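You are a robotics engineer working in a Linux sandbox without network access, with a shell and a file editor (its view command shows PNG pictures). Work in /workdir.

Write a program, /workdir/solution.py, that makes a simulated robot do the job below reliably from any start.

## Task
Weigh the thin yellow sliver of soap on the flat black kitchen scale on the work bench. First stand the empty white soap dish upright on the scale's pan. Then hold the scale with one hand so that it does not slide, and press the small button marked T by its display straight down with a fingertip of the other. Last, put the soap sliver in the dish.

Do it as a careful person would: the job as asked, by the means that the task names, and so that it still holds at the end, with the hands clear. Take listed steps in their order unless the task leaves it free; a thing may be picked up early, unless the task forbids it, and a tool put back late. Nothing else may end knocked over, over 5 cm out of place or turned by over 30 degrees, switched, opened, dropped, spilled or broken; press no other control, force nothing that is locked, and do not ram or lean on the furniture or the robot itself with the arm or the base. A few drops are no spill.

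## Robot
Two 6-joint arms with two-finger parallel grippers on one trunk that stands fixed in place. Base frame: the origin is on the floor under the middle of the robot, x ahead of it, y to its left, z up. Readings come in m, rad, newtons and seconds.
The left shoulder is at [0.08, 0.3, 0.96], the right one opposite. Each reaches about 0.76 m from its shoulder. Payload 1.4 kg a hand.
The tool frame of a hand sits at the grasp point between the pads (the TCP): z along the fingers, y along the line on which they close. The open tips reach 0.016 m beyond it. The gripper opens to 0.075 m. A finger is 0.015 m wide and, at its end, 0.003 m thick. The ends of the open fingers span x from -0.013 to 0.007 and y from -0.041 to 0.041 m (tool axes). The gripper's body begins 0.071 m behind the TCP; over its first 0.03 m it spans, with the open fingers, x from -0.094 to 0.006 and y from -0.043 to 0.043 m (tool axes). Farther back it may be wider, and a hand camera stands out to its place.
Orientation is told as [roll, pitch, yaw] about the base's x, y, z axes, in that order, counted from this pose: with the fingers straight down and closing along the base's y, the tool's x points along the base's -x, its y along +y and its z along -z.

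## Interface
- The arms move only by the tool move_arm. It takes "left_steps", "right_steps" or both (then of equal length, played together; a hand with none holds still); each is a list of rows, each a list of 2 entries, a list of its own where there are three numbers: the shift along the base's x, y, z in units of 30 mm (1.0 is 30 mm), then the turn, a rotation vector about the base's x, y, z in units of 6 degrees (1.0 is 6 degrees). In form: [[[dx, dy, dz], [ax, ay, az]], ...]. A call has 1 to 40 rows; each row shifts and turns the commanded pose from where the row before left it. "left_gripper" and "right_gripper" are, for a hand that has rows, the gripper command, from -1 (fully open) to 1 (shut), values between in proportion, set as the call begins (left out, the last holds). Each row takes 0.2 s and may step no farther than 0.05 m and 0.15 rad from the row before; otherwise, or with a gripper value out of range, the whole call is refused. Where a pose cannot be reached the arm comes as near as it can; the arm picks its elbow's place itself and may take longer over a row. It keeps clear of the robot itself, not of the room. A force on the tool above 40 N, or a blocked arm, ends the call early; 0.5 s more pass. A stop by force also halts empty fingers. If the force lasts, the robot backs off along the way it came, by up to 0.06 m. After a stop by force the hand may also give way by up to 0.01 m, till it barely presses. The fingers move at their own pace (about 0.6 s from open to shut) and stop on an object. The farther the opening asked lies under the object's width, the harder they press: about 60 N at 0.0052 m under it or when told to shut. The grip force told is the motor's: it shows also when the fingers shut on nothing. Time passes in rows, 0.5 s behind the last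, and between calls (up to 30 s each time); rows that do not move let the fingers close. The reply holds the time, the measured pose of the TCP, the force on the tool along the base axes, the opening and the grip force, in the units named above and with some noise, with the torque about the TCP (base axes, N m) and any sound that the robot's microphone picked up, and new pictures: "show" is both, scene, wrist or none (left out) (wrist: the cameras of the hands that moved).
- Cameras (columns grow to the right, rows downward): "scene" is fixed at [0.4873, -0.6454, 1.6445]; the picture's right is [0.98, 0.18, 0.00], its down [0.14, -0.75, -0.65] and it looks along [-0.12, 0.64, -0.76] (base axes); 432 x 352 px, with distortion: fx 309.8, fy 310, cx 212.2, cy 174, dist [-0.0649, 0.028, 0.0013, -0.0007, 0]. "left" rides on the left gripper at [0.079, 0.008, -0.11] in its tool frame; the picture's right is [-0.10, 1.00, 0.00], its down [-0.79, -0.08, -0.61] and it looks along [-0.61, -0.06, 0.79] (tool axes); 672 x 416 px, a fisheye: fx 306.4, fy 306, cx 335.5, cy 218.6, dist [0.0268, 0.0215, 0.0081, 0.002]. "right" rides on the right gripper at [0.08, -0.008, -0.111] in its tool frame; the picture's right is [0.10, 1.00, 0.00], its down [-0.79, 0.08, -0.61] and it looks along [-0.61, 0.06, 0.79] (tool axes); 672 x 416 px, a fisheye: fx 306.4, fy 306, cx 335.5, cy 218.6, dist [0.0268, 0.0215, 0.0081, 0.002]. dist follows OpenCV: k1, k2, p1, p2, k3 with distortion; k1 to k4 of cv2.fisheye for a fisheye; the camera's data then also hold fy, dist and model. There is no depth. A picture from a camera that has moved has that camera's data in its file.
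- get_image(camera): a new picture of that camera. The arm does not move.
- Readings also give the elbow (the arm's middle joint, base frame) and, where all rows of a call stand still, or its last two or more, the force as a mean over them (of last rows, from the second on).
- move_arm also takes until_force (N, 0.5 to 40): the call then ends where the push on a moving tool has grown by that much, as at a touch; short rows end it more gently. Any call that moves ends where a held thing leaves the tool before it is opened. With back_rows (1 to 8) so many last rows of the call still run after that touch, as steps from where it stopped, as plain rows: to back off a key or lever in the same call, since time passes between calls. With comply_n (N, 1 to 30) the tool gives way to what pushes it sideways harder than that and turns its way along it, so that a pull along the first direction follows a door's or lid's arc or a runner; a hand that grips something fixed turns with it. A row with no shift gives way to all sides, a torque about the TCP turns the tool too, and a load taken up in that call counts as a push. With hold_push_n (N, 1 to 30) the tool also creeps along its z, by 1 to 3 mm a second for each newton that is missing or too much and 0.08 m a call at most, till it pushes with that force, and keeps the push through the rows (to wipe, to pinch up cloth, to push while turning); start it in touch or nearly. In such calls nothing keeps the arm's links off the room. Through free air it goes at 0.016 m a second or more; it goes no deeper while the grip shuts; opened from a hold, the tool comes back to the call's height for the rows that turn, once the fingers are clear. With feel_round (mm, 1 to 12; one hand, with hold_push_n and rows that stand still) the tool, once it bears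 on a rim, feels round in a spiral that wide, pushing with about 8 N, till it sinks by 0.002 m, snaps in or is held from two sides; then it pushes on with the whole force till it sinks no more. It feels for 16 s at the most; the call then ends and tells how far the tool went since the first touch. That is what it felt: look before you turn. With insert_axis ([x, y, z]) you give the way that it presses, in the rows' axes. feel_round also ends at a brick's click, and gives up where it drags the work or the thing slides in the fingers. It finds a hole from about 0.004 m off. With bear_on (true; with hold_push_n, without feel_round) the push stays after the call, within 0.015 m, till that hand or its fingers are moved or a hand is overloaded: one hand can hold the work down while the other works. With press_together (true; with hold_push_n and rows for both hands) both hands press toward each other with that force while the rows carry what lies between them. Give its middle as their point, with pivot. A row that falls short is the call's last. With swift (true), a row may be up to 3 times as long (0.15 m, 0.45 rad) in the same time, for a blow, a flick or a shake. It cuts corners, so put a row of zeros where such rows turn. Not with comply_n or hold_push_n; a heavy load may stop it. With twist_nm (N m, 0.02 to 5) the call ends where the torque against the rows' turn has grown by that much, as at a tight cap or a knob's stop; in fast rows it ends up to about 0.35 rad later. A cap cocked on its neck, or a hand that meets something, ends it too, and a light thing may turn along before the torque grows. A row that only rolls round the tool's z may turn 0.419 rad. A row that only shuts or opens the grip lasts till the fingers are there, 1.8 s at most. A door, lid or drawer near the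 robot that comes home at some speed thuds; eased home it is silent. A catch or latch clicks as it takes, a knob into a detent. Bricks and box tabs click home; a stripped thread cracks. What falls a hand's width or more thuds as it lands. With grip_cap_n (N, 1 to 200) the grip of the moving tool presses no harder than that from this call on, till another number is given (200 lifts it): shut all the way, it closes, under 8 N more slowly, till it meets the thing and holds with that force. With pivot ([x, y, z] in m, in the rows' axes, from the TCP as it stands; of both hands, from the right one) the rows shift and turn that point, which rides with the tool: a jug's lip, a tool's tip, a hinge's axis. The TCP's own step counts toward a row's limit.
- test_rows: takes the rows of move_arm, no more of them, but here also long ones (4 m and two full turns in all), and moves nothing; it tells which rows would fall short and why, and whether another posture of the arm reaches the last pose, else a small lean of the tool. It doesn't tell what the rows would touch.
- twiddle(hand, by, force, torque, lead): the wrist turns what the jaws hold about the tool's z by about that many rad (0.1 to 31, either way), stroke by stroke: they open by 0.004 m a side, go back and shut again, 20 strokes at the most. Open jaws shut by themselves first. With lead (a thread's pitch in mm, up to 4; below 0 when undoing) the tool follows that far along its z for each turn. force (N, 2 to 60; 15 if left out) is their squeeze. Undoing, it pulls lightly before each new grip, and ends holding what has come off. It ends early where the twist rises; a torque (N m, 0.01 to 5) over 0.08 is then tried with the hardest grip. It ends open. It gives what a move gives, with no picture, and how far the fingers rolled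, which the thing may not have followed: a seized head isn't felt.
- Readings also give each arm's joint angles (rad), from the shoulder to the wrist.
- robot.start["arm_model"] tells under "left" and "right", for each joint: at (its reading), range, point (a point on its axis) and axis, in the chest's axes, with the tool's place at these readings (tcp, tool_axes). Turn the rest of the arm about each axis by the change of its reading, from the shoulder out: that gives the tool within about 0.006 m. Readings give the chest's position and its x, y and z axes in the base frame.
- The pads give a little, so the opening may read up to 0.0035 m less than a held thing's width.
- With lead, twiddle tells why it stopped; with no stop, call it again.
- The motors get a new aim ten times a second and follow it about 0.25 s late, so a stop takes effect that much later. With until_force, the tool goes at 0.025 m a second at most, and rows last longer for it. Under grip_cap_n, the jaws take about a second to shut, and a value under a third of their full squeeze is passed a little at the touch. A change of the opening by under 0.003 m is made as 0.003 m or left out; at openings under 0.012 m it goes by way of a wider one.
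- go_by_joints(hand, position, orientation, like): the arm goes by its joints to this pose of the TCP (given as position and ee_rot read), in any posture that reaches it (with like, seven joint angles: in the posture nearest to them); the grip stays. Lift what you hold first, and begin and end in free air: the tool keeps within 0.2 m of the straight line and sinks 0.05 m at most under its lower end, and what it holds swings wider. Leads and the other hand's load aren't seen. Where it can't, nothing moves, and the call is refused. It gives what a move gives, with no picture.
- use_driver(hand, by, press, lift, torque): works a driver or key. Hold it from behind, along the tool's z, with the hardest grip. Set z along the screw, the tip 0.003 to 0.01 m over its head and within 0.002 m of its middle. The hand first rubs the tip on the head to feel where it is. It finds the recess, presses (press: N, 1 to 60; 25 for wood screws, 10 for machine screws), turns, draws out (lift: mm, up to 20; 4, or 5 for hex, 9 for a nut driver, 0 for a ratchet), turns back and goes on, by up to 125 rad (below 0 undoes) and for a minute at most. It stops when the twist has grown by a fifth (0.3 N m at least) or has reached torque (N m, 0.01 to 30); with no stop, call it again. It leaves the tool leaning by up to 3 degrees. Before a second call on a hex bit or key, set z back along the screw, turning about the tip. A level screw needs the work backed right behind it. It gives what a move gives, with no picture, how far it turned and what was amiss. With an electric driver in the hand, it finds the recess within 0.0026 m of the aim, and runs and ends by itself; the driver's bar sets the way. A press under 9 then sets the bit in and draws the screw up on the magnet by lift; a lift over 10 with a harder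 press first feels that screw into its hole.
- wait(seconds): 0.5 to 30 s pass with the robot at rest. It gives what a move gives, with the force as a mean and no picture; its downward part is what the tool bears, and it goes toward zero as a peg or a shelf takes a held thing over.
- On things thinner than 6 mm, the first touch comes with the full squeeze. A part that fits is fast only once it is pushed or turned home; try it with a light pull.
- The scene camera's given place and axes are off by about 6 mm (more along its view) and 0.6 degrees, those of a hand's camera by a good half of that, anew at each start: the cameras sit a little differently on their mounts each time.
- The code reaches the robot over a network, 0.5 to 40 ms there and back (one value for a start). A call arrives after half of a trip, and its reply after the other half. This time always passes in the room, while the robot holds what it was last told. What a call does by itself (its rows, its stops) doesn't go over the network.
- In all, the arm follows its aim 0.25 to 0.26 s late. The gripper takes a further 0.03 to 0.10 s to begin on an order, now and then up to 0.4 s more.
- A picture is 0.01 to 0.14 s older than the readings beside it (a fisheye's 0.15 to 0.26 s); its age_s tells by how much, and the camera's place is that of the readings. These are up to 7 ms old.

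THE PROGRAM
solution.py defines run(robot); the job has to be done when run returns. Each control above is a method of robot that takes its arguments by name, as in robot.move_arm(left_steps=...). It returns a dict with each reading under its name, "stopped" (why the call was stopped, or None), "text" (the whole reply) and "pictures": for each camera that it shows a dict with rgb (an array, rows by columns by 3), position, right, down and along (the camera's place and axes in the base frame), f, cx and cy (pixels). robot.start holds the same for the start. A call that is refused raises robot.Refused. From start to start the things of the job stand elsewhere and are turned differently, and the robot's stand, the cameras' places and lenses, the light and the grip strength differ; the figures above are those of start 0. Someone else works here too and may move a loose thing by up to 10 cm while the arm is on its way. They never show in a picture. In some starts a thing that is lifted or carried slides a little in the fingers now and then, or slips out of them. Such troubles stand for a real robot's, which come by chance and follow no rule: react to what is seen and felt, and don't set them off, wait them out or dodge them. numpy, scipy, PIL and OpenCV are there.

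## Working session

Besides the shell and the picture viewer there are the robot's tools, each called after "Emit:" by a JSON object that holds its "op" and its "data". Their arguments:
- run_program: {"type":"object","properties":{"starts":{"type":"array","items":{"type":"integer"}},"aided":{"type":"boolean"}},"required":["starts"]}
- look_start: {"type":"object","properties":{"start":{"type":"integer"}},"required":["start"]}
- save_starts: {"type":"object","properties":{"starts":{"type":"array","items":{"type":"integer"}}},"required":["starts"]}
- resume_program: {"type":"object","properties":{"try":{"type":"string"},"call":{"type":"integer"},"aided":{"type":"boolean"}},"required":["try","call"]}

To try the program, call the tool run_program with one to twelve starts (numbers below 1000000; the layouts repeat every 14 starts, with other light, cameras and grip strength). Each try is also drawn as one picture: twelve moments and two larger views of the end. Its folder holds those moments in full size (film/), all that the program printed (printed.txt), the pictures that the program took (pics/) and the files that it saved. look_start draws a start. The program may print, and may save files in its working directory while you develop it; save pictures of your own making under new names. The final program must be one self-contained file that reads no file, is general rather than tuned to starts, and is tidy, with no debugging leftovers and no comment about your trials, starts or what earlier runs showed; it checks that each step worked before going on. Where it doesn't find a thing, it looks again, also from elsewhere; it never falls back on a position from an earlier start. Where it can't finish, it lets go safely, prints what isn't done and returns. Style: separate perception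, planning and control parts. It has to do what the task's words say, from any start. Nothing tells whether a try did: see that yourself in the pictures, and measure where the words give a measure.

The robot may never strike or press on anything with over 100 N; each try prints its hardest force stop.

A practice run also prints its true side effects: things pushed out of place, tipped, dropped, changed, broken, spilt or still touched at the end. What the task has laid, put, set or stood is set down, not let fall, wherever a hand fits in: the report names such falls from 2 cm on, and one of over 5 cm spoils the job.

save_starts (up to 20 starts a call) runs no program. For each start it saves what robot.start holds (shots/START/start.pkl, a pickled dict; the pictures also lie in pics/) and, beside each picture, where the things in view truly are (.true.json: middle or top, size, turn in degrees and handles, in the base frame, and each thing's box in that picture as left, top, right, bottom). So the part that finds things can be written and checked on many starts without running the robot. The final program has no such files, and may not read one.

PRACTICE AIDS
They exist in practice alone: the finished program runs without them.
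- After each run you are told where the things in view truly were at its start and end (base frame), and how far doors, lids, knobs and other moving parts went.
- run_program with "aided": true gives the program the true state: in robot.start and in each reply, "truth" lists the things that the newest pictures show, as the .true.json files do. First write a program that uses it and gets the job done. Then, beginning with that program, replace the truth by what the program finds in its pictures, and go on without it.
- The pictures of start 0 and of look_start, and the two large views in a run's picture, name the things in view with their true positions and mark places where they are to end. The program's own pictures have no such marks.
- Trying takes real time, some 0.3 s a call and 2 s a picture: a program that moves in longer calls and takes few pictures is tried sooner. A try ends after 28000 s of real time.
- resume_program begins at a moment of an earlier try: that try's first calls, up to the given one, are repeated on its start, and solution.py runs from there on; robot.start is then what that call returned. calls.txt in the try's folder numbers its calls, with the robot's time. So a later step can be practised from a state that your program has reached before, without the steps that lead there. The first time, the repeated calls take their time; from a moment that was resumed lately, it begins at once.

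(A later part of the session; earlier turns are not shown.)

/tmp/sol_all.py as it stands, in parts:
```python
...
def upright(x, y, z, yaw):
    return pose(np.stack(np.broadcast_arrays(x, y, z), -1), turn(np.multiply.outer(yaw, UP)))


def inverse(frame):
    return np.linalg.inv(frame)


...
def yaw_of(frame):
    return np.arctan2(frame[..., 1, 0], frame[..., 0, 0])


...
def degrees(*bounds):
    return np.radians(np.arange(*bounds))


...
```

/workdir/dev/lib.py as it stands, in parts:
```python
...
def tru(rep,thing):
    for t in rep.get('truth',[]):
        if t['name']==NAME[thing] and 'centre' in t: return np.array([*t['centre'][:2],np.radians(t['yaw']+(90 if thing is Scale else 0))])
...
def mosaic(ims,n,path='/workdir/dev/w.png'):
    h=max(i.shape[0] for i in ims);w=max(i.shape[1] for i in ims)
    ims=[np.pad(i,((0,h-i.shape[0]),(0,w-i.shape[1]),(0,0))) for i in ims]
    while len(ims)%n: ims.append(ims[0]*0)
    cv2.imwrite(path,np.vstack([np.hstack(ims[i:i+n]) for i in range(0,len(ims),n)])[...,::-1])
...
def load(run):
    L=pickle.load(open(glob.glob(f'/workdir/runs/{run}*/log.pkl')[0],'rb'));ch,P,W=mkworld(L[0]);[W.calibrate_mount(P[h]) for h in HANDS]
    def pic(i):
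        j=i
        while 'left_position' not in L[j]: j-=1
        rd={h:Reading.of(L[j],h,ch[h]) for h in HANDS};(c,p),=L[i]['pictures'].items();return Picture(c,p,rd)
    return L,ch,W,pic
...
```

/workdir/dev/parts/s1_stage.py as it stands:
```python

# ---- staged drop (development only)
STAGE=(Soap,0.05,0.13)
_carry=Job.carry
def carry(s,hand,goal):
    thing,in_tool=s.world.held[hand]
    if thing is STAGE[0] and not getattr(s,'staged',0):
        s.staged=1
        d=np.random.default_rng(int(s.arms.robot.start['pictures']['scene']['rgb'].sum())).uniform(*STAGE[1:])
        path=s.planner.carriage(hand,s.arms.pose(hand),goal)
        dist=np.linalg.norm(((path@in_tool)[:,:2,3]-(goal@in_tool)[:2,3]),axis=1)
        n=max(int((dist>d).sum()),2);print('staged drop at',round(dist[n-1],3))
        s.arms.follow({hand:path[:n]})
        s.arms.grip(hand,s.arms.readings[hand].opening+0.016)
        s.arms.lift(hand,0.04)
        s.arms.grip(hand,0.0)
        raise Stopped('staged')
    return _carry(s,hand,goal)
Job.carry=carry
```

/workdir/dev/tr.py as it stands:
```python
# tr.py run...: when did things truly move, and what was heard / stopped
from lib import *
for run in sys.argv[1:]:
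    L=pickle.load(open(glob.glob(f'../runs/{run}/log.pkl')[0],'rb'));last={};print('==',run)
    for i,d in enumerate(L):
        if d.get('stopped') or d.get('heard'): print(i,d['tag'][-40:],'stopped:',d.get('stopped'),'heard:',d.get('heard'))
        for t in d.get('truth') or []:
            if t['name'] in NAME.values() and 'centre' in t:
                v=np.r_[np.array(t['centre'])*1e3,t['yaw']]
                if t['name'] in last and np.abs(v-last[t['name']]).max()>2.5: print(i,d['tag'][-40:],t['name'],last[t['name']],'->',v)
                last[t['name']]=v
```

Emit:
{"op": "run_program", "data": {"starts": [0,1,2,3,4,5], "aided": true}}

```text
start 0: the program ran to its end; ended at 206 s after 126 calls; force stops 0; side effects: none; picture: runs/014_start0/film.png
truly, at the start (base frame, m): soap dish middle [0.493, 0.178, 0.883], turned -13.0 degrees; kitchen scale pan top [0.538, -0.07, 0.878], turned -90.0 degrees; kitchen scale middle [0.52, -0.07, 0.869], turned -90.0 degrees; kitchen scale tare button middle [0.434, -0.125, 0.879], slid to -0.0 (shut 0.0, open 0.002); soap sliver middle [0.422, -0.364, 0.866], turned 126.0 degrees; soap dish top [0.493, 0.178, 0.865], turned -13.0 degrees; folded glasses middle [0.66, 0.34, 0.881], turned -98.0 degrees; measuring jug middle [0.7, 0.15, 0.932], turned -170.0 degrees; rechargeable battery middle [0.65, -0.22, 0.885], turned 90.0 degrees; rechargeable battery middle [0.67, -0.27, 0.885], turned 90.0 degrees; gum shield middle [0.763, 0.256, 0.867], turned 110.0 degrees; pegs drawer middle [0.532, 0.57, 0.665], slid to 0.0 (shut 0.0, open 0.35); silver bangle middle [0.77, 0.35, 0.865], turned 90.0 degrees; rechargeable battery middle [0.67, -0.17, 0.885], turned 90.0 degrees; rechargeable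 battery middle [0.65, -0.12, 0.885], turned 90.0 degrees; dental drawer middle [0.532, -0.05, 0.665], slid to 0.0 (shut 0.0, open 0.35)
truly, at the end (base frame, m): soap dish middle [0.547, -0.067, 0.901], turned 25.0 degrees; kitchen scale pan top [0.538, -0.07, 0.878], turned -90.0 degrees; kitchen scale middle [0.52, -0.07, 0.869], turned -90.0 degrees; kitchen scale tare button middle [0.434, -0.125, 0.879], slid to -0.0 (shut 0.0, open 0.002); soap sliver middle [0.546, -0.064, 0.888], turned -157.0 degrees; soap dish top [0.547, -0.067, 0.883], turned 25.0 degrees; folded glasses middle [0.66, 0.34, 0.881], turned -98.0 degrees
truly, parts that move: kitchen scale tare button slides from 0 (shut) to 2 (open) mm: -0 at the start, -0 to 2 on the way, -0 at the end; pegs drawer slides from 0 (shut) to 350 (open) mm: 0 at the start, 0 to 0 on the way, 0 at the end; dental drawer slides from 0 (shut) to 350 (open) mm: 0 at the start, 0 to 0 on the way, 0 at the end; ultrasonic start button slides from 0 (shut) to 3 (open) mm: -0 at the start, -0 to -0 on the way, -0 at the end; alarm test button slides from 0 (shut) to 3 (open) mm: -0 at the start, -0 to -0 on the way, -0 at the end; alarm battery contact slides from 0 (shut) to 2 (open) mm: -0 at the start, -0 to -0 on the way, -0 at the end; alarm battery cover turns from 0 (shut) to 165 (open) degrees: 165 at the start, 165 to 165 on the way, 165 at the end; tester contact slides from 0 (shut) to 2 (open) mm: -0 at the start, -0 to -0 on the way, -0 at the end
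staged drop at 0.084
Trouble: staged
Trouble: no way was found to take the soap
Done: the soap lies in the dish on the tared scale.

start 1: the program ran to its end; ended at 319 s after 150 calls; force stops 0; side effects: none; picture: runs/014_start1/film.png
truly, at the start (base frame, m): soap dish middle [0.459, 0.213, 0.883], turned -54.0 degrees; kitchen scale pan top [0.561, 0.0, 0.878], turned -79.0 degrees; kitchen scale middle [0.543, -0.004, 0.869], turned -79.0 degrees; kitchen scale tare button middle [0.469, -0.075, 0.879], slid to -0.0 (shut 0.0, open 0.002); soap sliver middle [0.529, -0.315, 0.866], turned -110.0 degrees; soap dish top [0.459, 0.213, 0.865], turned -54.0 degrees; rechargeable battery middle [0.7, -0.17, 0.885], turned 90.0 degrees; rechargeable battery middle [0.72, -0.22, 0.885], turned 90.0 degrees; carbon monoxide alarm middle [0.751, -0.331, 0.899], turned -100.0 degrees; alarm test button middle [0.753, -0.312, 0.937], slid to -0.0 (shut 0.0, open 0.003); refill pot middle [0.73, -0.46, 0.9], turned 90.0 degrees; rechargeable battery middle [0.72, -0.12, 0.885], turned 90.0 degrees; rechargeable battery middle [0.7, -0.07, 0.885], turned 90.0 degrees; travel pot middle [0.71, -0.545, 0.892], turned 90.0 degrees; folded glasses middle [0.71, 0.39, 0.881], turned -98.0 degrees; dental drawer middle [0.582, 0.0, 0.665], slid to 0.0 (shut 0.0, open 0.35)
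truly, at the end (base frame, m): soap dish middle [0.56, -0.001, 0.901], turned -147.0 degrees; kitchen scale pan top [0.561, 0.0, 0.878], turned -79.0 degrees; kitchen scale middle [0.543, -0.004, 0.869], turned -79.0 degrees; kitchen scale tare button middle [0.469, -0.075, 0.879], slid to -0.0 (shut 0.0, open 0.002); soap sliver middle [0.57, -0.115, 0.866], turned -163.0 degrees; soap dish top [0.56, -0.001, 0.883], turned -147.0 degrees
truly, parts that move: kitchen scale tare button slides from 0 (shut) to 2 (open) mm: -0 at the start, -0 to 2 on the way, -0 at the end; alarm test button slides from 0 (shut) to 3 (open) mm: -0 at the start, -0 to -0 on the way, -0 at the end; dental drawer slides from 0 (shut) to 350 (open) mm: 0 at the start, 0 to 0 on the way, 0 at the end; alarm battery contact slides from 0 (shut) to 2 (open) mm: -0 at the start, -0 to -0 on the way, -0 at the end; alarm battery cover turns from 0 (shut) to 165 (open) degrees: 165 at the start, 165 to 165 on the way, 165 at the end; tester probe arm turns from 0 (shut) to 105 (open) degrees: 100 at the start, 100 to 100 on the way, 100 at the end
staged drop at 0.079
Trouble: staged
Trouble: no way was found to take the soap
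Trouble: no way was found to take the soap
Trouble: no way was found to take the soap
Trouble: no way was found to take the soap
Trouble: no way was found to take the soap
Trouble: no way was found to take the soap
Trouble: no way was found to take the soap
Trouble: no way was found to take the soap
Trouble: no way was found to take the soap
Trouble: no way was found to take the soap
Trouble: no way was found to take the soap
Trouble: no way was found to take the soap
Not done: put the soap in the dish

start 2: the program ran to its end; ended at 302 s after 149 calls; force stops 0; side effects: none; picture: runs/014_start2/film.png
truly, at the start (base frame, m): soap dish middle [0.519, 0.19, 0.883], turned -84.0 degrees; kitchen scale pan top [0.527, -0.06, 0.878], turned -68.0 degrees; kitchen scale middle [0.51, -0.067, 0.869], turned -68.0 degrees; kitchen scale tare button middle [0.451, -0.15, 0.879], slid to -0.0 (shut 0.0, open 0.002); soap sliver middle [0.441, -0.311, 0.866], turned 20.0 degrees; soap dish top [0.519, 0.19, 0.865], turned -84.0 degrees; folded glasses middle [0.71, 0.34, 0.881], turned -98.0 degrees; rechargeable battery middle [0.7, -0.22, 0.885], turned 90.0 degrees; rechargeable battery middle [0.72, -0.27, 0.885], turned 90.0 degrees; rechargeable battery middle [0.72, -0.17, 0.885], turned 90.0 degrees; rechargeable battery middle [0.7, -0.12, 0.885], turned 90.0 degrees; carbon monoxide alarm middle [0.751, -0.381, 0.899], turned -100.0 degrees; alarm test button middle [0.753, -0.362, 0.937], slid to -0.0 (shut 0.0, open 0.003); dental drawer middle [0.582, -0.05, 0.665], slid to 0.0 (shut 0.0, open 0.35); refill pot middle [0.73, -0.51, 0.9], turned 90.0 degrees; measuring jug middle [0.75, 0.15, 0.932], turned -170.0 degrees
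truly, at the end (base frame, m): soap dish middle [0.532, -0.066, 0.901], turned -152.0 degrees; kitchen scale pan top [0.527, -0.06, 0.878], turned -68.0 degrees; kitchen scale middle [0.51, -0.067, 0.869], turned -68.0 degrees; kitchen scale tare button middle [0.451, -0.15, 0.879], slid to -0.0 (shut 0.0, open 0.002); soap sliver middle [0.514, -0.186, 0.866], turned 24.0 degrees; soap dish top [0.532, -0.066, 0.883], turned -152.0 degrees
truly, parts that move: kitchen scale tare button slides from 0 (shut) to 2 (open) mm: -0 at the start, -0 to 2 on the way, -0 at the end; alarm test button slides from 0 (shut) to 3 (open) mm: -0 at the start, -0 to -0 on the way, -0 at the end; dental drawer slides from 0 (shut) to 350 (open) mm: 0 at the start, 0 to 0 on the way, 0 at the end; alarm battery contact slides from 0 (shut) to 2 (open) mm: -0 at the start, -0 to -0 on the way, -0 at the end; alarm battery cover turns from 0 (shut) to 165 (open) degrees: 165 at the start, 165 to 165 on the way, 165 at the end; tester probe arm turns from 0 (shut) to 105 (open) degrees: 100 at the start, 100 to 100 on the way, 100 at the end
staged drop at 0.101
Trouble: staged
Trouble: no way was found to take the soap
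Trouble: no way was found to take the soap
Trouble: no way was found to take the soap
Trouble: no way was found to take the soap
Trouble: no way was found to take the soap
Trouble: no way was found to take the soap
Trouble: no way was found to take the soap
Trouble: no way was found to take the soap
Trouble: no way was found to take the soap
Trouble: no way was found to take the soap
Trouble: no way was found to take the soap
Trouble: no way was found to take the soap
Not done: put the soap in the dish

start 3: the program ran to its end; ended at 423 s after 211 calls; force stops 0; side effects: none; picture: runs/014_start3/film.png
truly, at the start (base frame, m): soap dish middle [0.415, 0.151, 0.883], turned 45.0 degrees; kitchen scale pan top [0.515, -0.06, 0.878], turned -103.0 degrees; kitchen scale middle [0.497, -0.056, 0.869], turned -103.0 degrees; kitchen scale tare button middle [0.401, -0.09, 0.879], slid to -0.0 (shut 0.0, open 0.002); soap sliver middle [0.45, -0.33, 0.866], turned 51.0 degrees; soap dish top [0.415, 0.151, 0.865], turned 45.0 degrees; folded glasses middle [0.66, 0.34, 0.881], turned -98.0 degrees; rechargeable battery middle [0.65, -0.22, 0.885], turned 90.0 degrees; rechargeable battery middle [0.67, -0.27, 0.885], turned 90.0 degrees; rechargeable battery middle [0.67, -0.17, 0.885], turned 90.0 degrees; rechargeable battery middle [0.65, -0.12, 0.885], turned 90.0 degrees; carbon monoxide alarm middle [0.701, -0.381, 0.899], turned -100.0 degrees; alarm test button middle [0.703, -0.362, 0.937], slid to -0.0 (shut 0.0, open 0.003); measuring jug middle [0.7, 0.15, 0.932], turned -170.0 degrees; refill pot middle [0.68, -0.51, 0.9], turned 90.0 degrees; rechargeable battery middle [0.67, -0.07, 0.885], turned 90.0 degrees
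truly, at the end (base frame, m): soap dish middle [0.514, -0.062, 0.901], turned 31.0 degrees; kitchen scale pan top [0.515, -0.06, 0.878], turned -103.0 degrees; kitchen scale middle [0.497, -0.056, 0.869], turned -103.0 degrees; kitchen scale tare button middle [0.401, -0.09, 0.879], slid to -0.0 (shut 0.0, open 0.002); soap sliver middle [0.508, -0.128, 0.898], turned 39.0 degrees; soap dish top [0.514, -0.062, 0.883], turned 31.0 degrees; folded glasses middle [0.66, 0.34, 0.881], turned -98.0 degrees
truly, parts that move: kitchen scale tare button slides from 0 (shut) to 2 (open) mm: -0 at the start, -0 to 2 on the way, -0 at the end; alarm test button slides from 0 (shut) to 3 (open) mm: -0 at the start, -0 to -0 on the way, -0 at the end; dental drawer slides from 0 (shut) to 350 (open) mm: 0 at the start, 0 to 0 on the way, 0 at the end; alarm battery contact slides from 0 (shut) to 2 (open) mm: -0 at the start, -0 to -0 on the way, -0 at the end; alarm battery cover turns from 0 (shut) to 165 (open) degrees: 165 at the start, 165 to 165 on the way, 165 at the end; tester probe arm turns from 0 (shut) to 105 (open) degrees: 100 at the start, 100 to 100 on the way, 100 at the end; tester contact slides from 0 (shut) to 2 (open) mm: -0 at the start, -0 to -0 on the way, -0 at the end; teal toothbrush button slides from 0 (shut) to 3 (open) mm: -0 at the start, -0 to -0 on the way, -0 at the end
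staged drop at 0.068
Trouble: staged
Trouble: the soap was not seen under the fingers
Trouble: no way was found to take the soap
Trouble: no way was found to take the soap
Trouble: no way was found to take the soap
Trouble: no way was found to take the soap
Trouble: no way was found to take the soap
Trouble: no way was found to take the soap
Trouble: no way was found to take the soap
Trouble: no way was found to take the soap
Trouble: no way was found to take the soap
Trouble: no way was found to take the soap
Trouble: no way was found to take the soap
Not done: put the soap in the dish

start 4: the program ran to its end; ended at 171 s after 115 calls; force stops 0; side effects: none; picture: runs/014_start4/film.png
truly, at the start (base frame, m): soap dish middle [0.485, 0.149, 0.883], turned 97.0 degrees; kitchen scale pan top [0.538, -0.02, 0.878], turned -90.0 degrees; kitchen scale middle [0.52, -0.02, 0.869], turned -90.0 degrees; kitchen scale tare button middle [0.434, -0.075, 0.879], slid to -0.0 (shut 0.0, open 0.002); soap sliver middle [0.41, -0.186, 0.866], turned 26.0 degrees; soap dish top [0.485, 0.149, 0.865], turned 97.0 degrees; folded glasses middle [0.66, 0.39, 0.881], turned -98.0 degrees; rechargeable battery middle [0.67, -0.22, 0.885], turned 90.0 degrees; rechargeable battery middle [0.65, -0.17, 0.885], turned 90.0 degrees; carbon monoxide alarm middle [0.701, -0.331, 0.899], turned -100.0 degrees; alarm test button middle [0.703, -0.312, 0.937], slid to -0.0 (shut 0.0, open 0.003); refill pot middle [0.68, -0.46, 0.9], turned 90.0 degrees; rechargeable battery middle [0.67, -0.12, 0.885], turned 90.0 degrees; measuring jug middle [0.7, 0.2, 0.932], turned -170.0 degrees; rechargeable battery middle [0.65, -0.07, 0.885], turned 90.0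 degrees; travel pot middle [0.66, -0.545, 0.892], turned 90.0 degrees
truly, at the end (base frame, m): soap dish middle [0.539, -0.022, 0.901], turned 34.0 degrees; kitchen scale pan top [0.538, -0.02, 0.878], turned -90.0 degrees; kitchen scale middle [0.52, -0.02, 0.869], turned -90.0 degrees; kitchen scale tare button middle [0.434, -0.075, 0.879], slid to -0.0 (shut 0.0, open 0.002); soap sliver middle [0.539, -0.019, 0.888], turned 35.0 degrees; soap dish top [0.539, -0.022, 0.883], turned 34.0 degrees; folded glasses middle [0.66, 0.39, 0.881], turned -98.0 degrees; refill pot middle [0.68, -0.46, 0.9], turned 90.0 degrees; travel pot middle [0.66, -0.545, 0.892], turned 90.0 degrees
truly, parts that move: kitchen scale tare button slides from 0 (shut) to 2 (open) mm: -0 at the start, -0 to 2 on the way, -0 at the end; alarm test button slides from 0 (shut) to 3 (open) mm: -0 at the start, -0 to -0 on the way, -0 at the end; dental drawer slides from 0 (shut) to 350 (open) mm: 0 at the start, 0 to 0 on the way, 0 at the end; alarm battery contact slides from 0 (shut) to 2 (open) mm: -0 at the start, -0 to -0 on the way, -0 at the end; alarm battery cover turns from 0 (shut) to 165 (open) degrees: 165 at the start, 165 to 165 on the way, 165 at the end; tester probe arm turns from 0 (shut) to 105 (open) degrees: 100 at the start, 100 to 100 on the way, 100 at the end
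staged drop at 0.112
Trouble: staged
Done: the soap lies in the dish on the tared scale.

start 5: the program ran to its end; ended at 176 s after 114 calls; force stops 0; side effects: none; picture: runs/014_start5/film.png
truly, at the start (base frame, m): soap dish middle [0.479, 0.207, 0.883], turned 44.0 degrees; kitchen scale pan top [0.478, -0.1, 0.878], turned -56.0 degrees; kitchen scale middle [0.463, -0.11, 0.869], turned -56.0 degrees; kitchen scale tare button middle [0.423, -0.204, 0.879], slid to -0.0 (shut 0.0, open 0.002); soap sliver middle [0.612, -0.398, 0.866], turned -2.0 degrees; soap dish top [0.479, 0.207, 0.865], turned 44.0 degrees; folded glasses middle [0.66, 0.34, 0.881], turned -98.0 degrees; rechargeable battery middle [0.65, -0.22, 0.885], turned 90.0 degrees; rechargeable battery middle [0.67, -0.27, 0.885], turned 90.0 degrees; rechargeable battery middle [0.67, -0.17, 0.885], turned 90.0 degrees; rechargeable battery middle [0.65, -0.12, 0.885], turned 90.0 degrees; carbon monoxide alarm middle [0.701, -0.381, 0.899], turned -100.0 degrees; alarm test button middle [0.703, -0.362, 0.937], slid to -0.0 (shut 0.0, open 0.003); measuring jug middle [0.7, 0.15, 0.932], turned -170.0 degrees; refill pot middle [0.68, -0.51, 0.9], turned 90.0 degrees; rechargeable battery middle [0.67, -0.07, 0.885], turned 90.0 degrees
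truly, at the end (base frame, m): soap dish middle [0.478, -0.102, 0.901], turned 28.0 degrees; kitchen scale pan top [0.478, -0.1, 0.878], turned -56.0 degrees; kitchen scale middle [0.463, -0.11, 0.869], turned -56.0 degrees; kitchen scale tare button middle [0.423, -0.204, 0.879], slid to -0.0 (shut 0.0, open 0.002); soap sliver middle [0.477, -0.103, 0.888], turned 29.0 degrees; soap dish top [0.478, -0.102, 0.883], turned 28.0 degrees; folded glasses middle [0.66, 0.34, 0.881], turned -98.0 degrees
truly, parts that move: kitchen scale tare button slides from 0 (shut) to 2 (open) mm: -0 at the start, -0 to 2 on the way, -0 at the end; alarm test button slides from 0 (shut) to 3 (open) mm: -0 at the start, -0 to -0 on the way, -0 at the end; ultrasonic start button slides from 0 (shut) to 3 (open) mm: -0 at the start, -0 to -0 on the way, -0 at the end; dental drawer slides from 0 (shut) to 350 (open) mm: 0 at the start, 0 to 0 on the way, 0 at the end; alarm battery cover turns from 0 (shut) to 165 (open) degrees: 165 at the start, 165 to 165 on the way, 165 at the end; teal toothbrush button slides from 0 (shut) to 3 (open) mm: -0 at the start, -0 to -0 on the way, -0 at the end; tester probe arm turns from 0 (shut) to 105 (open) degrees: 100 at the start, 100 to 100 on the way, 100 at the end; alarm battery contact slides from 0 (shut) to 2 (open) mm: -0 at the start, -0 to -0 on the way, -0 at the end
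staged drop at 0.14
Trouble: staged
Done: the soap lies in the dish on the tared scale.
```

```bash
cd /workdir/dev; cat > t16.py <<'E'
from lib import *
ims=[]
for s in (0,1,2,3):
    L=pickle.load(open(f'../runs/014_start{s}/log.pkl','rb'))
    idx=[i for i,d in enumerate(L) if d.get('call')=='get_image' and 'lay_soap.find' in d['tag']]
    i=idx[1];(c,p),=L[i]['pictures'].items()
    ims.append(np.ascontiguousarray(p['rgb'][::-1,::-1]))
    sc=tru(L[i],Scale);so=tru(L[i],Soap);di=tru(L[i],Dish)
    F=inverse(upright(sc[0],sc[1],0,sc[2]));T=F@upright(so[0],so[1],0,so[2]);D=F@upright(di[0],di[1],0,di[2])
    print(s,i,c,'soap in scale',T[:2,3]*1e3,np.degrees(yaw_of(T)),'dish',D[:2,3]*1e3,np.degrees(yaw_of(D)),[t for t in L[i]['truth'] if t['name']=='soap sliver'][0]['centre'])
mosaic(ims,2)
E
OMP_NUM_THREADS=1 python t16.py; grep -h soap ../runs/014_start3/events.txt | sed -n 1,30p
```

```text
0 90 right soap in scale [-10. -77.] -176.0000000000534 dish [21. -1.] 22.999999999997097 [0.51, -0.147, 0.884]
1 92 right soap in scale [   5.3 -114.1] -174.0000000000392 dish [17.3 -0.3] -158.00000000002206 [0.57, -0.115, 0.866]
2 93 right soap in scale [ -40.9 -111.8] 1.9999999999995237 dish [20.8 -7.3] -174.0000000000254 [0.514, -0.186, 0.866]
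3 89 right soap in scale [ 32.7 -70.5] 57.99999999998964 dish [17.9 -2. ] 44.99999999999371 [0.513, -0.132, 0.898]
28 soap_in_dish False
63 soap_in_dish False
65 sight right soap v1.00 s1.00 lv0 tilt0 [ 463.  -321.7]
67 sight right soap v1.00 s1.00 lv0 tilt0 [ 467.  -318.6]
87 soap_in_dish False
89 sight right soap v1.00 s0.77 lv11 tilt51 [ 538.5 -124.8]
91 sight right soap NONE
93 sight right soap NONE
95 sight right soap NONE
97 sight right soap NONE
99 sight right soap v0.77 s0.98 lv13 tilt18 [ 544.  -130.7]
101 sight right soap NONE
103 sight right soap v1.00 s0.88 lv12 tilt59 [ 536.  -119.3]
105 sight right soap NONE
107 sight right soap NONE
109 sight right soap NONE
111 sight right soap NONE
113 sight right soap v1.00 s0.77 lv13 tilt31 [ 534.3 -139.6]
115 sight right soap NONE
117 sight right soap NONE
119 sight right soap NONE
121 sight right soap NONE
123 sight right soap v1.00 s0.82 lv14 tilt32 [ 532.7 -136.9]
126 soap_in_dish False
128 sight right soap NONE
130 sight right soap NONE
132 sight right soap NONE
134 sight right soap v1.00 s0.77 lv13 tilt33 [ 533.8 -136.1]
136 sight right soap NONE
138 sight right soap NONE
```

View /workdir/dev/w.png

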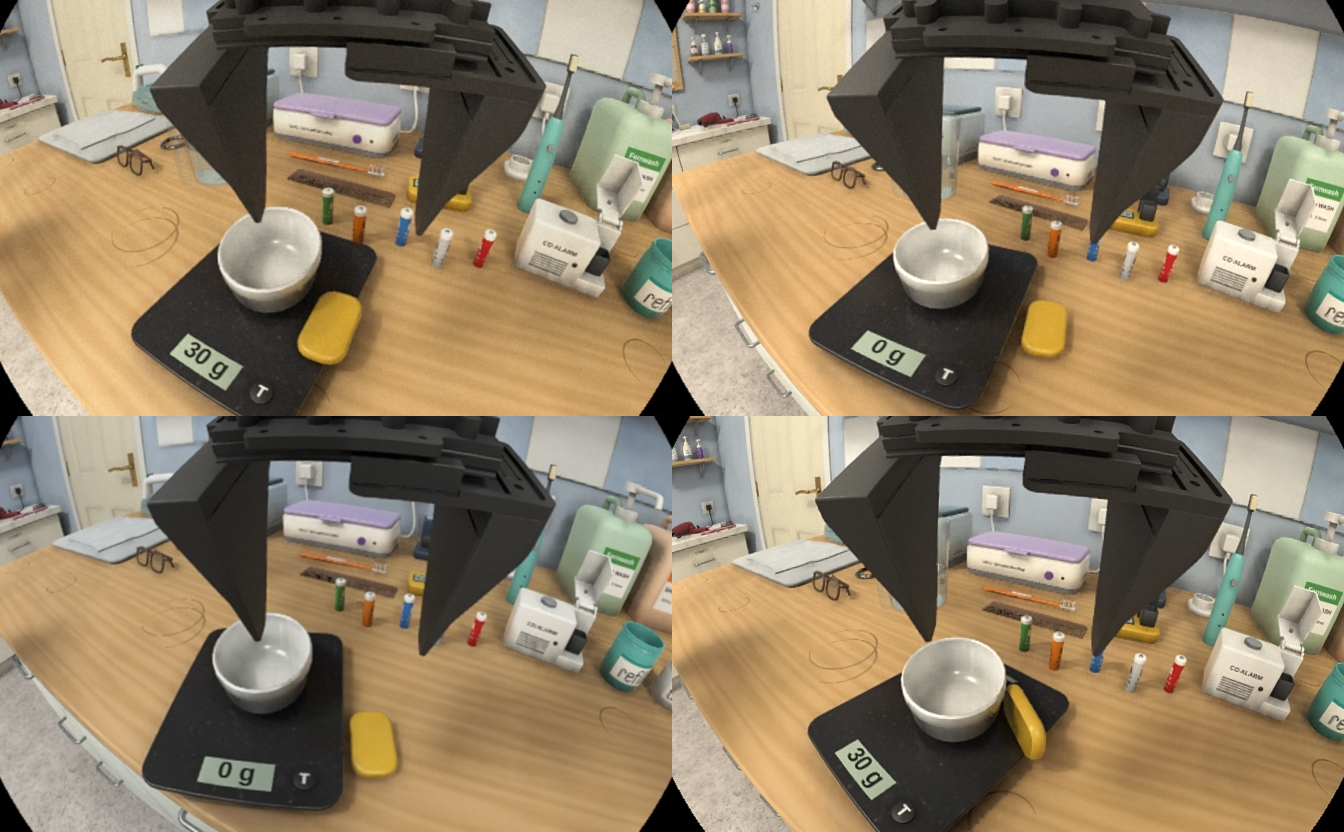

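```bash
cd /workdir/dev; OMP_NUM_THREADS=1 python tr.py 012_start23 012_start27 | grep -v "settle\|click" | cut -c1-190; python - <<'E'
import pickle
for r in ('012_start23','012_start27','013_start39'):
    L=pickle.load(open(f'/workdir/runs/{r}/log.pkl','rb'))
    for i,d in enumerate(L):
        if d.get('stopped'):
            print(r,[(j,L[j]['tag'].split('.')[-1],L[j].get('clock'),len(next((v for k,v in L[j].get('args',{}).items() if 'steps' in k),[]))) for j in range(i-5,i+1)])
E
```

```text
== 012_start23
7 stand_dish.take.hover.visit.transit soap dish [458. 232. 883. -23.] -> [415. 149. 883. -22.]
17 stand_dish.take.straight soap dish [416. 147. 884. -20.] -> [415. 149. 903. -21.]
20 stand_dish.bring.carry soap dish [418. 148. 911. -20.] -> [497. -66. 912.  22.]
23 stand_dish.set_down.straight soap dish [503. -71. 918.  22.] -> [501. -70. 902.  23.]
84 lay_soap.take.straight soap sliver [ 462. -293.  866. -107.] -> [ 461. -293.  890. -107.]
86 lay_soap.bring.carry stopped: stopped in row 9 (right hand): the held thing left the tool; the commanded pose is now the measured one heard: None
86 lay_soap.bring.carry soap sliver [ 461. -293.  890. -107.] -> [ 489. -218.  866. -158.]
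105 lay_soap.take.straight soap sliver [ 489. -217.  866. -158.] -> [ 486. -218.  887. -158.]
108 lay_soap.bring.carry soap sliver [ 491. -217.  896. -158.] -> [ 501.  -74.  954. -155.]
110 lay_soap.straight soap sliver [ 501.  -74.  954. -155.] -> [ 501.  -72.  917. -156.]
112 lay_soap.straight soap sliver [ 502.  -73.  920. -157.] -> [ 502.  -74.  892. -157.]
== 012_start27
12 stand_dish.take.straight soap dish [444. 206. 884. 139.] -> [445. 206. 897. 137.]
15 stand_dish.bring.carry stopped: stopped in row 12 (left hand): the held thing left the tool; the commanded pose is now the measured one heard: None
15 stand_dish.bring.carry soap dish [447. 206. 905. 137.] -> [490. 141. 883. 102.]
30 stand_dish.take.straight soap dish [490. 140. 884. 103.] -> [489. 138. 899. 103.]
33 stand_dish.bring.carry soap dish [490. 137. 908. 103.] -> [585. -68. 919.  26.]
36 stand_dish.set_down.straight soap dish [587. -70. 919.  26.] -> [585. -71. 912.  23.]
37 d_dish.set_down.touch_down.sink.straight soap dish [585. -71. 912.  23.] -> [584. -71. 908.  23.]
94 lay_soap.take.straight soap sliver [ 453. -283.  866.  164.] -> [ 452. -283.  891.  164.]
96 lay_soap.bring.carry stopped: stopped in row 1 (right hand): the held thing left the tool; the commanded pose is now the measured one heard: None
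96 lay_soap.bring.carry soap sliver [ 452. -283.  891.  164.] -> [ 452. -283.  866.  168.]
114 lay_soap.take.straight soap sliver [ 452. -283.  866.  168.] -> [ 452. -283.  891.  168.]
116 lay_soap.bring.carry soap sliver [ 452. -283.  891.  168.] -> [ 586.  -75.  961. -157.]
119 lay_soap.straight soap sliver [ 586.  -71.  959. -156.] -> [ 589.  -72.  922. -155.]
122 lay_soap.straight soap sliver [ 592.  -71.  922. -156.] -> [ 591.  -71.  891. -156.]
123 lay_soap.release.grip soap sliver [ 591.  -71.  891. -156.] -> [ 590.  -72.  888. -156.]
012_start23 [(81, 'straight', 123.6, 1), (82, 'relax', 124.5, 2), (83, 'grip', 127.7, 3), (84, 'straight', 129.2, 5), (85, 'check_load', None, 0), (86, 'carry', 133.1, 20)]
012_start27 [(10, 'straight', 17.8, 1), (11, 'grip', 19.1, 3), (12, 'straight', 20.6, 5), (13, 'straight', 21.6, 2), (14, 'check_load', None, 0), (15, 'carry', 24.8, 31)]
012_start27 [(91, 'straight', 147.9, 1), (92, 'relax', 148.8, 2), (93, 'grip', 151.9, 3), (94, 'straight', 153.5, 5), (95, 'check_load', None, 0), (96, 'carry', 154.4, 22)]
013_start39 [(78, 'straight', 119.2, 1), (79, 'relax', 120.2, 2), (80, 'grip', 123.3, 3), (81, 'straight', 124.9, 5), (82, 'check_load', None, 0), (83, 'carry', 127.0, 26)]
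```

```bash
cd /workdir/dev; sed -i 's/^STAGE=.*/STAGE=(Dish,0.075,0.135)/' parts/s1_stage.py; cat parts/p[1-5]_*.py parts/s1_stage.py parts/p9_dev.py > ../solution.py
```

```text
(no output)
```

Emit:
{"op": "run_program", "data": {"starts": [0,1,2,5,6], "aided": true}}

```text
start 0: the program ran to its end; ended at 674 s after 358 calls; force stops 0; side effects: none; picture: runs/015_start0/film.png
truly, at the start (base frame, m): soap dish middle [0.493, 0.178, 0.883], turned -13.0 degrees; kitchen scale pan top [0.538, -0.07, 0.878], turned -90.0 degrees; kitchen scale middle [0.52, -0.07, 0.869], turned -90.0 degrees; kitchen scale tare button middle [0.434, -0.125, 0.879], slid to -0.0 (shut 0.0, open 0.002); soap sliver middle [0.422, -0.364, 0.866], turned 126.0 degrees; soap dish top [0.493, 0.178, 0.865], turned -13.0 degrees; folded glasses middle [0.66, 0.34, 0.881], turned -98.0 degrees; measuring jug middle [0.7, 0.15, 0.932], turned -170.0 degrees; rechargeable battery middle [0.65, -0.22, 0.885], turned 90.0 degrees; rechargeable battery middle [0.67, -0.27, 0.885], turned 90.0 degrees; gum shield middle [0.763, 0.256, 0.867], turned 110.0 degrees; pegs drawer middle [0.532, 0.57, 0.665], slid to 0.0 (shut 0.0, open 0.35); silver bangle middle [0.77, 0.35, 0.865], turned 90.0 degrees; rechargeable battery middle [0.67, -0.17, 0.885], turned 90.0 degrees; rechargeable battery middle [0.65, -0.12, 0.885], turned 90.0 degrees; dental drawer middle [0.532, -0.05, 0.665], slid to 0.0 (shut 0.0, open 0.35)
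truly, at the end (base frame, m): soap dish middle [0.535, -0.07, 0.901], turned 22.0 degrees; kitchen scale pan top [0.538, -0.07, 0.878], turned -90.0 degrees; kitchen scale middle [0.52, -0.07, 0.869], turned -90.0 degrees; kitchen scale tare button middle [0.434, -0.125, 0.879], slid to -0.0 (shut 0.0, open 0.002); soap sliver middle [0.533, -0.072, 0.888], turned -158.0 degrees; soap dish top [0.535, -0.07, 0.883], turned 22.0 degrees; folded glasses middle [0.66, 0.34, 0.881], turned -98.0 degrees
truly, parts that move: kitchen scale tare button slides from 0 (shut) to 2 (open) mm: -0 at the start, -0 to 2 on the way, -0 at the end; pegs drawer slides from 0 (shut) to 350 (open) mm: 0 at the start, 0 to 0 on the way, 0 at the end; dental drawer slides from 0 (shut) to 350 (open) mm: 0 at the start, 0 to 0 on the way, 0 at the end; ultrasonic start button slides from 0 (shut) to 3 (open) mm: -0 at the start, -0 to -0 on the way, -0 at the end; steriliser button slides from 0 (shut) to 3 (open) mm: -0 at the start, -0 to -0 on the way, -0 at the end; alarm test button slides from 0 (shut) to 3 (open) mm: -0 at the start, -0 to -0 on the way, -0 at the end; ultrasonic cleaner lid turns from 0 (shut) to 105 (open) degrees: -0 at the start, -0 to -0 on the way, -0 at the end; alarm battery contact slides from 0 (shut) to 2 (open) mm: -0 at the start, -0 to -0 on the way, -0 at the end
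staged drop at 0.106
Trouble: staged
Trouble: the dish was not seen under the fingers
Trouble: the dish was not seen under the fingers
Trouble: the dish was not seen under the fingers
Trouble: the dish was not seen under the fingers
Trouble: the dish was not seen under the fingers
Trouble: the dish was not seen under the fingers
Trouble: no way was found to take the dish and stand it on the pan
Trouble: the dish was not seen under the fingers
Trouble: the dish was not seen under the fingers
Trouble: the dish was not seen under the fingers
Done: the soap lies in the dish on the tared scale.

start 1: the program ran to its end; ended at 186 s after 113 calls; force stops 0; side effects: none; picture: runs/015_start1/film.png
truly, at the start (base frame, m): soap dish middle [0.459, 0.213, 0.883], turned -54.0 degrees; kitchen scale pan top [0.561, 0.0, 0.878], turned -79.0 degrees; kitchen scale middle [0.543, -0.004, 0.869], turned -79.0 degrees; kitchen scale tare button middle [0.469, -0.075, 0.879], slid to -0.0 (shut 0.0, open 0.002); soap sliver middle [0.529, -0.315, 0.866], turned -110.0 degrees; soap dish top [0.459, 0.213, 0.865], turned -54.0 degrees; rechargeable battery middle [0.7, -0.17, 0.885], turned 90.0 degrees; rechargeable battery middle [0.72, -0.22, 0.885], turned 90.0 degrees; carbon monoxide alarm middle [0.751, -0.331, 0.899], turned -100.0 degrees; alarm test button middle [0.753, -0.312, 0.937], slid to -0.0 (shut 0.0, open 0.003); refill pot middle [0.73, -0.46, 0.9], turned 90.0 degrees; rechargeable battery middle [0.72, -0.12, 0.885], turned 90.0 degrees; rechargeable battery middle [0.7, -0.07, 0.885], turned 90.0 degrees; travel pot middle [0.71, -0.545, 0.892], turned 90.0 degrees; folded glasses middle [0.71, 0.39, 0.881], turned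 -98.0 degrees; dental drawer middle [0.582, 0.0, 0.665], slid to 0.0 (shut 0.0, open 0.35)
truly, at the end (base frame, m): soap dish middle [0.558, 0.002, 0.901], turned -157.0 degrees; kitchen scale pan top [0.561, -0.001, 0.878], turned -79.0 degrees; kitchen scale middle [0.543, -0.004, 0.869], turned -79.0 degrees; kitchen scale tare button middle [0.469, -0.075, 0.879], slid to -0.0 (shut 0.0, open 0.002); soap sliver middle [0.562, 0.004, 0.888], turned -158.0 degrees; soap dish top [0.558, 0.002, 0.883], turned -157.0 degrees
truly, parts that move: kitchen scale tare button slides from 0 (shut) to 2 (open) mm: -0 at the start, -0 to 2 on the way, -0 at the end; alarm test button slides from 0 (shut) to 3 (open) mm: -0 at the start, -0 to -0 on the way, -0 at the end; dental drawer slides from 0 (shut) to 350 (open) mm: 0 at the start, 0 to 0 on the way, 0 at the end; alarm battery contact slides from 0 (shut) to 2 (open) mm: -0 at the start, -0 to -0 on the way, -0 at the end; alarm battery cover turns from 0 (shut) to 165 (open) degrees: 165 at the start, 165 to 165 on the way, 165 at the end
staged drop at 0.107
Trouble: staged
Done: the soap lies in the dish on the tared scale.

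start 2: the program ran to its end; ended at 194 s after 120 calls; force stops 0; side effects: none; picture: runs/015_start2/film.png
truly, at the start (base frame, m): soap dish middle [0.519, 0.19, 0.883], turned -84.0 degrees; kitchen scale pan top [0.527, -0.06, 0.878], turned -68.0 degrees; kitchen scale middle [0.51, -0.067, 0.869], turned -68.0 degrees; kitchen scale tare button middle [0.451, -0.15, 0.879], slid to -0.0 (shut 0.0, open 0.002); soap sliver middle [0.441, -0.311, 0.866], turned 20.0 degrees; soap dish top [0.519, 0.19, 0.865], turned -84.0 degrees; folded glasses middle [0.71, 0.34, 0.881], turned -98.0 degrees; rechargeable battery middle [0.7, -0.22, 0.885], turned 90.0 degrees; rechargeable battery middle [0.72, -0.27, 0.885], turned 90.0 degrees; rechargeable battery middle [0.72, -0.17, 0.885], turned 90.0 degrees; rechargeable battery middle [0.7, -0.12, 0.885], turned 90.0 degrees; carbon monoxide alarm middle [0.751, -0.381, 0.899], turned -100.0 degrees; alarm test button middle [0.753, -0.362, 0.937], slid to -0.0 (shut 0.0, open 0.003); dental drawer middle [0.582, -0.05, 0.665], slid to 0.0 (shut 0.0, open 0.35); refill pot middle [0.73, -0.51, 0.9], turned 90.0 degrees; measuring jug middle [0.75, 0.15, 0.932], turned -170.0 degrees
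truly, at the end (base frame, m): soap dish middle [0.53, -0.064, 0.901], turned -153.0 degrees; kitchen scale pan top [0.527, -0.06, 0.878], turned -68.0 degrees; kitchen scale middle [0.51, -0.067, 0.869], turned -68.0 degrees; kitchen scale tare button middle [0.451, -0.15, 0.879], slid to -0.0 (shut 0.0, open 0.002); soap sliver middle [0.531, -0.062, 0.888], turned 27.0 degrees; soap dish top [0.53, -0.064, 0.883], turned -153.0 degrees
truly, parts that move: kitchen scale tare button slides from 0 (shut) to 2 (open) mm: -0 at the start, -0 to 2 on the way, -0 at the end; alarm test button slides from 0 (shut) to 3 (open) mm: -0 at the start, -0 to -0 on the way, -0 at the end; dental drawer slides from 0 (shut) to 350 (open) mm: 0 at the start, 0 to 0 on the way, 0 at the end; alarm battery contact slides from 0 (shut) to 2 (open) mm: -0 at the start, -0 to -0 on the way, -0 at the end; alarm battery cover turns from 0 (shut) to 165 (open) degrees: 165 at the start, 165 to 165 on the way, 165 at the end
staged drop at 0.108
Trouble: staged
Done: the soap lies in the dish on the tared scale.

start 5: the program ran to its end; ended at 189 s after 119 calls; force stops 0; side effects: none; picture: runs/015_start5/film.png
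truly, at the start (base frame, m): soap dish middle [0.479, 0.207, 0.883], turned 44.0 degrees; kitchen scale pan top [0.478, -0.1, 0.878], turned -56.0 degrees; kitchen scale middle [0.463, -0.11, 0.869], turned -56.0 degrees; kitchen scale tare button middle [0.423, -0.204, 0.879], slid to -0.0 (shut 0.0, open 0.002); soap sliver middle [0.612, -0.398, 0.866], turned -2.0 degrees; soap dish top [0.479, 0.207, 0.865], turned 44.0 degrees; folded glasses middle [0.66, 0.34, 0.881], turned -98.0 degrees; rechargeable battery middle [0.65, -0.22, 0.885], turned 90.0 degrees; rechargeable battery middle [0.67, -0.27, 0.885], turned 90.0 degrees; rechargeable battery middle [0.67, -0.17, 0.885], turned 90.0 degrees; rechargeable battery middle [0.65, -0.12, 0.885], turned 90.0 degrees; carbon monoxide alarm middle [0.701, -0.381, 0.899], turned -100.0 degrees; alarm test button middle [0.703, -0.362, 0.937], slid to -0.0 (shut 0.0, open 0.003); measuring jug middle [0.7, 0.15, 0.932], turned -170.0 degrees; refill pot middle [0.68, -0.51, 0.9], turned 90.0 degrees; rechargeable battery middle [0.67, -0.07, 0.885], turned 90.0 degrees
truly, at the end (base frame, m): soap dish middle [0.475, -0.101, 0.901], turned 31.0 degrees; kitchen scale pan top [0.478, -0.1, 0.878], turned -56.0 degrees; kitchen scale middle [0.463, -0.11, 0.869], turned -56.0 degrees; kitchen scale tare button middle [0.423, -0.204, 0.879], slid to -0.0 (shut 0.0, open 0.002); soap sliver middle [0.476, -0.1, 0.888], turned 34.0 degrees; soap dish top [0.475, -0.101, 0.883], turned 31.0 degrees; folded glasses middle [0.66, 0.34, 0.881], turned -98.0 degrees
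truly, parts that move: kitchen scale tare button slides from 0 (shut) to 2 (open) mm: -0 at the start, -0 to 2 on the way, -0 at the end; alarm test button slides from 0 (shut) to 3 (open) mm: -0 at the start, -0 to -0 on the way, -0 at the end; ultrasonic start button slides from 0 (shut) to 3 (open) mm: -0 at the start, -0 to -0 on the way, -0 at the end; dental drawer slides from 0 (shut) to 350 (open) mm: 0 at the start, 0 to 0 on the way, 0 at the end; alarm battery cover turns from 0 (shut) to 165 (open) degrees: 165 at the start, 165 to 165 on the way, 165 at the end; teal toothbrush button slides from 0 (shut) to 3 (open) mm: -0 at the start, -0 to -0 on the way, -0 at the end
staged drop at 0.112
Trouble: staged
Done: the soap lies in the dish on the tared scale.

start 6: the program ran to its end; ended at 186 s after 110 calls; force stops 0; side effects: none; picture: runs/015_start6/film.png
truly, at the start (base frame, m): soap dish middle [0.517, 0.347, 0.883], turned -70.0 degrees; kitchen scale pan top [0.555, -0.042, 0.878], turned -93.0 degrees; kitchen scale middle [0.537, -0.041, 0.869], turned -93.0 degrees; kitchen scale tare button middle [0.448, -0.092, 0.879], slid to -0.0 (shut 0.0, open 0.002); soap sliver middle [0.565, -0.199, 0.866], turned -74.0 degrees; soap dish top [0.517, 0.347, 0.865], turned -70.0 degrees; rechargeable battery middle [0.72, -0.17, 0.885], turned 90.0 degrees; refill pot middle [0.73, -0.41, 0.9], turned 90.0 degrees; rechargeable battery middle [0.7, -0.12, 0.885], turned 90.0 degrees; carbon monoxide alarm middle [0.751, -0.281, 0.899], turned -100.0 degrees; alarm test button middle [0.753, -0.262, 0.937], slid to -0.0 (shut 0.0, open 0.003); travel pot middle [0.71, -0.495, 0.892], turned 90.0 degrees; pegs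 drawer middle [0.582, 0.67, 0.665], slid to 0.0 (shut 0.0, open 0.35); plasters drawer middle [0.582, -0.57, 0.665], slid to 0.0 (shut 0.0, open 0.35); rechargeable battery middle [0.72, -0.07, 0.885], turned 90.0 degrees; folded glasses middle [0.71, 0.44, 0.881], turned -98.0 degrees
truly, at the end (base frame, m): soap dish middle [0.555, -0.044, 0.901], turned -156.0 degrees; kitchen scale pan top [0.555, -0.042, 0.878], turned -93.0 degrees; kitchen scale middle [0.537, -0.041, 0.869], turned -93.0 degrees; kitchen scale tare button middle [0.448, -0.092, 0.879], slid to -0.0 (shut 0.0, open 0.002); soap sliver middle [0.552, -0.046, 0.888], turned 26.0 degrees; soap dish top [0.555, -0.044, 0.883], turned -156.0 degrees
truly, parts that move: kitchen scale tare button slides from 0 (shut) to 2 (open) mm: -0 at the start, -0 to 2 on the way, -0 at the end; alarm test button slides from 0 (shut) to 3 (open) mm: -0 at the start, -0 to -0 on the way, -0 at the end; pegs drawer slides from 0 (shut) to 350 (open) mm: 0 at the start, 0 to 0 on the way, 0 at the end; plasters drawer slides from 0 (shut) to 350 (open) mm: 0 at the start, 0 to 0 on the way, 0 at the end; ultrasonic start button slides from 0 (shut) to 3 (open) mm: -0 at the start, -0 to -0 on the way, -0 at the end; dental drawer slides from 0 (shut) to 350 (open) mm: 0 at the start, 0 to 0 on the way, 0 at the end; alarm battery contact slides from 0 (shut) to 2 (open) mm: -0 at the start, -0 to -0 on the way, -0 at the end; alarm battery cover turns from 0 (shut) to 165 (open) degrees: 165 at the start, 165 to 165 on the way, 165 at the end
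staged drop at 0.11
Trouble: staged
Done: the soap lies in the dish on the tared scale.
```

```bash
cd /workdir/dev; for s in 1 2 5 6; do echo "-- $s"; grep 'sight.* dish\|refit\|grip' ../runs/015_start$s/events.txt | sed -n 4,12p | sed 's/  */ /g' | tr '\n' '|'; echo; done; echo; grep 'sight.* dish\|refit\|grip\|accept [1-9]' ../runs/015_start0/events.txt | sed -n 4,36p| sed 's/  */ /g' | tr '\n' '|'; echo; OMP_NUM_THREADS=1 python tr.py 015_start0 015_start1 015_start2 | grep dish | cut -c1-150 | awk '!/bring|settle|set_down/ || /grip/'; python - <<'E'
import pickle
L=pickle.load(open('/workdir/runs/015_start0/log.pkl','rb'))
print([t for t in L[25]['truth'] if 'dish' in t['name']])
E
```

```text
-- 1
14 refit_held True [18.7 48. 38.9] tilt1|16 grip 21.0|18 grip 0.0|19 grip 0.0|23 sight right dish v0.88 s0.82 lv9 tilt18 [527.5 95.8]|26 sight left dish v1.00 s1.00 lv13 tilt9 [523.4 93.7]|30 sight left dish v1.00 s0.97 lv12 tilt19 [529.6 92.1]|35 grip 6.4|38 refit_held True [14.5 46.9 46.5] tilt22|
-- 2
13 refit_held True [23.7 47.2 38.1] tilt2|15 grip 22.3|17 grip 0.0|18 grip 0.0|22 sight right dish v0.86 s0.77 lv12 tilt21 [536.7 39.5]|25 sight left dish v1.00 s0.98 lv15 tilt14 [533.7 41.1]|29 sight left dish v0.97 s0.97 lv11 tilt18 [551.6 41.8]|31 sight left dish v1.00 s0.90 lv6 tilt14 [556.9 54.2]|33 sight left dish NONE|
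-- 5
14 refit_held True [22.5 45.2 41. ] tilt5|16 grip 22.1|18 grip 0.0|19 grip 0.0|23 sight right dish v0.77 s0.82 lv11 tilt23 [473.7 9.6]|26 sight left dish v1.00 s0.99 lv15 tilt23 [464.2 6.2]|30 sight left dish NONE|32 sight left dish v1.00 s1.00 lv15 tilt23 [467.3 7.9]|34 sight left dish v1.00 s0.88 lv17 tilt23 [459.1 6.3]|
-- 6
13 refit_held True [24.3 52.9 33.6] tilt6|15 grip 22.9|17 grip 0.0|18 grip 0.0|22 sight right dish v0.93 s0.82 lv9 tilt16 [551.1 67.6]|25 sight left dish v1.00 s1.00 lv10 tilt17 [546.8 59.2]|29 sight left dish v0.95 s1.00 lv11 tilt17 [555.2 59.7]|32 grip 6.7|35 refit_held True [17.2 46.6 42.1] tilt22|

15 refit_held False [ 37.4 -45.4 22.5] tilt0|17 grip 23.2|19 grip 0.0|20 grip 0.0|24 sight right dish v0.91 s0.83 lv11 tilt21 [515.7 28.5]|27 sight left dish v1.00 s1.00 lv12 tilt15 [513.7 32. ]|31 sight left dish NONE|33 sight left dish v1.00 s1.00 lv11 tilt11 [512.4 33.4]|35 sight left dish NONE|37 sight left dish v1.00 s1.00 lv12 tilt13 [512.8 32. ]|39 sight left dish NONE|41 sight left dish v1.00 s1.00 lv11 tilt12 [512.8 32.6]|43 sight left dish NONE|45 sight left dish v1.00 s1.00 lv11 tilt12 [512.8 32.8]|48 sight right dish v0.95 s0.82 lv12 tilt21 [513.4 28.6]|51 sight left dish v1.00 s1.00 lv12 tilt13 [513.9 33. ]|55 sight left dish NONE|57 sight left dish v1.00 s0.99 lv11 tilt12 [512.5 32.1]|59 sight left dish NONE|61 sight left dish v1.00 s0.99 lv12 tilt13 [512.6 31.5]|63 sight left dish NONE|65 sight left dish v1.00 s1.00 lv12 tilt11 [513.1 33.1]|67 sight left dish NONE|69 sight left dish v1.00 s1.00 lv12 tilt13 [512.9 31.8]|72 sight right dish v0.95 s0.80 lv12 tilt21 [513.3 27.8]|75 sight left dish v1.00 s1.00 lv11 tilt12 [515.1 32.8]|79 sight left dish NONE|81 sight left dish v1.00 s1.00 lv12 tilt12 [512.4 32.6]|83 sight left dish NONE|85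 sight left dish v1.00 s0.99 lv11 tilt13 [512.1 31.8]|87 sight left dish NONE|89 sight left dish v1.00 s1.00 lv11 tilt13 [512.5 31.6]|91 sight left dish NONE|
12 stand_dish.take.straight soap dish [494. 176. 884. -11.] -> [491. 179. 900. -12.]
17 stand_dish.bring.carry.grip soap dish [514.  32. 918.   7.] -> [515.  38. 894.  -7.]
280 stand_dish.take.grip soap dish [515.  38. 894.  -7.] -> [517.  43. 895.   2.]
281 stand_dish.take.straight soap dish [517.  43. 895.   2.] -> [506.  48. 902.   2.]
12 stand_dish.take.straight soap dish [460. 213. 883. -55.] -> [461. 211. 906. -54.]
16 stand_dish.bring.carry.grip soap dish [ 521.  101.  918. -115.] -> [ 517.  104.  894. -110.]
35 stand_dish.take.grip soap dish [ 517.  102.  894. -108.] -> [ 526.  105.  895. -115.]
36 stand_dish.take.straight soap dish [ 526.  105.  895. -115.] -> [ 518.  105.  905. -115.]
11 stand_dish.take.straight soap dish [521. 191. 884. -85.] -> [517. 189. 901. -84.]
15 stand_dish.bring.carry.grip soap dish [ 529.   50.  920. -125.] -> [ 521.   50.  895. -111.]
42 stand_dish.take.grip soap dish [ 520.   49.  895. -108.] -> [ 523.   50.  897. -110.]
43 stand_dish.take.straight soap dish [ 523.   50.  897. -110.] -> [ 515.   52.  910. -110.]
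[{'name': 'soap dish', 'centre': [0.515, 0.038, 0.894], 'size': [0.116, 0.09, 0.047], 'yaw': -7.0, 'tilt': 22, 'foot_top_z': [0.852, 0.935]}, {'name': 'soap dish', 'top': [0.515, 0.031, 0.877], 'size': [0.07, 0.05], 'yaw': -7.0}]
```

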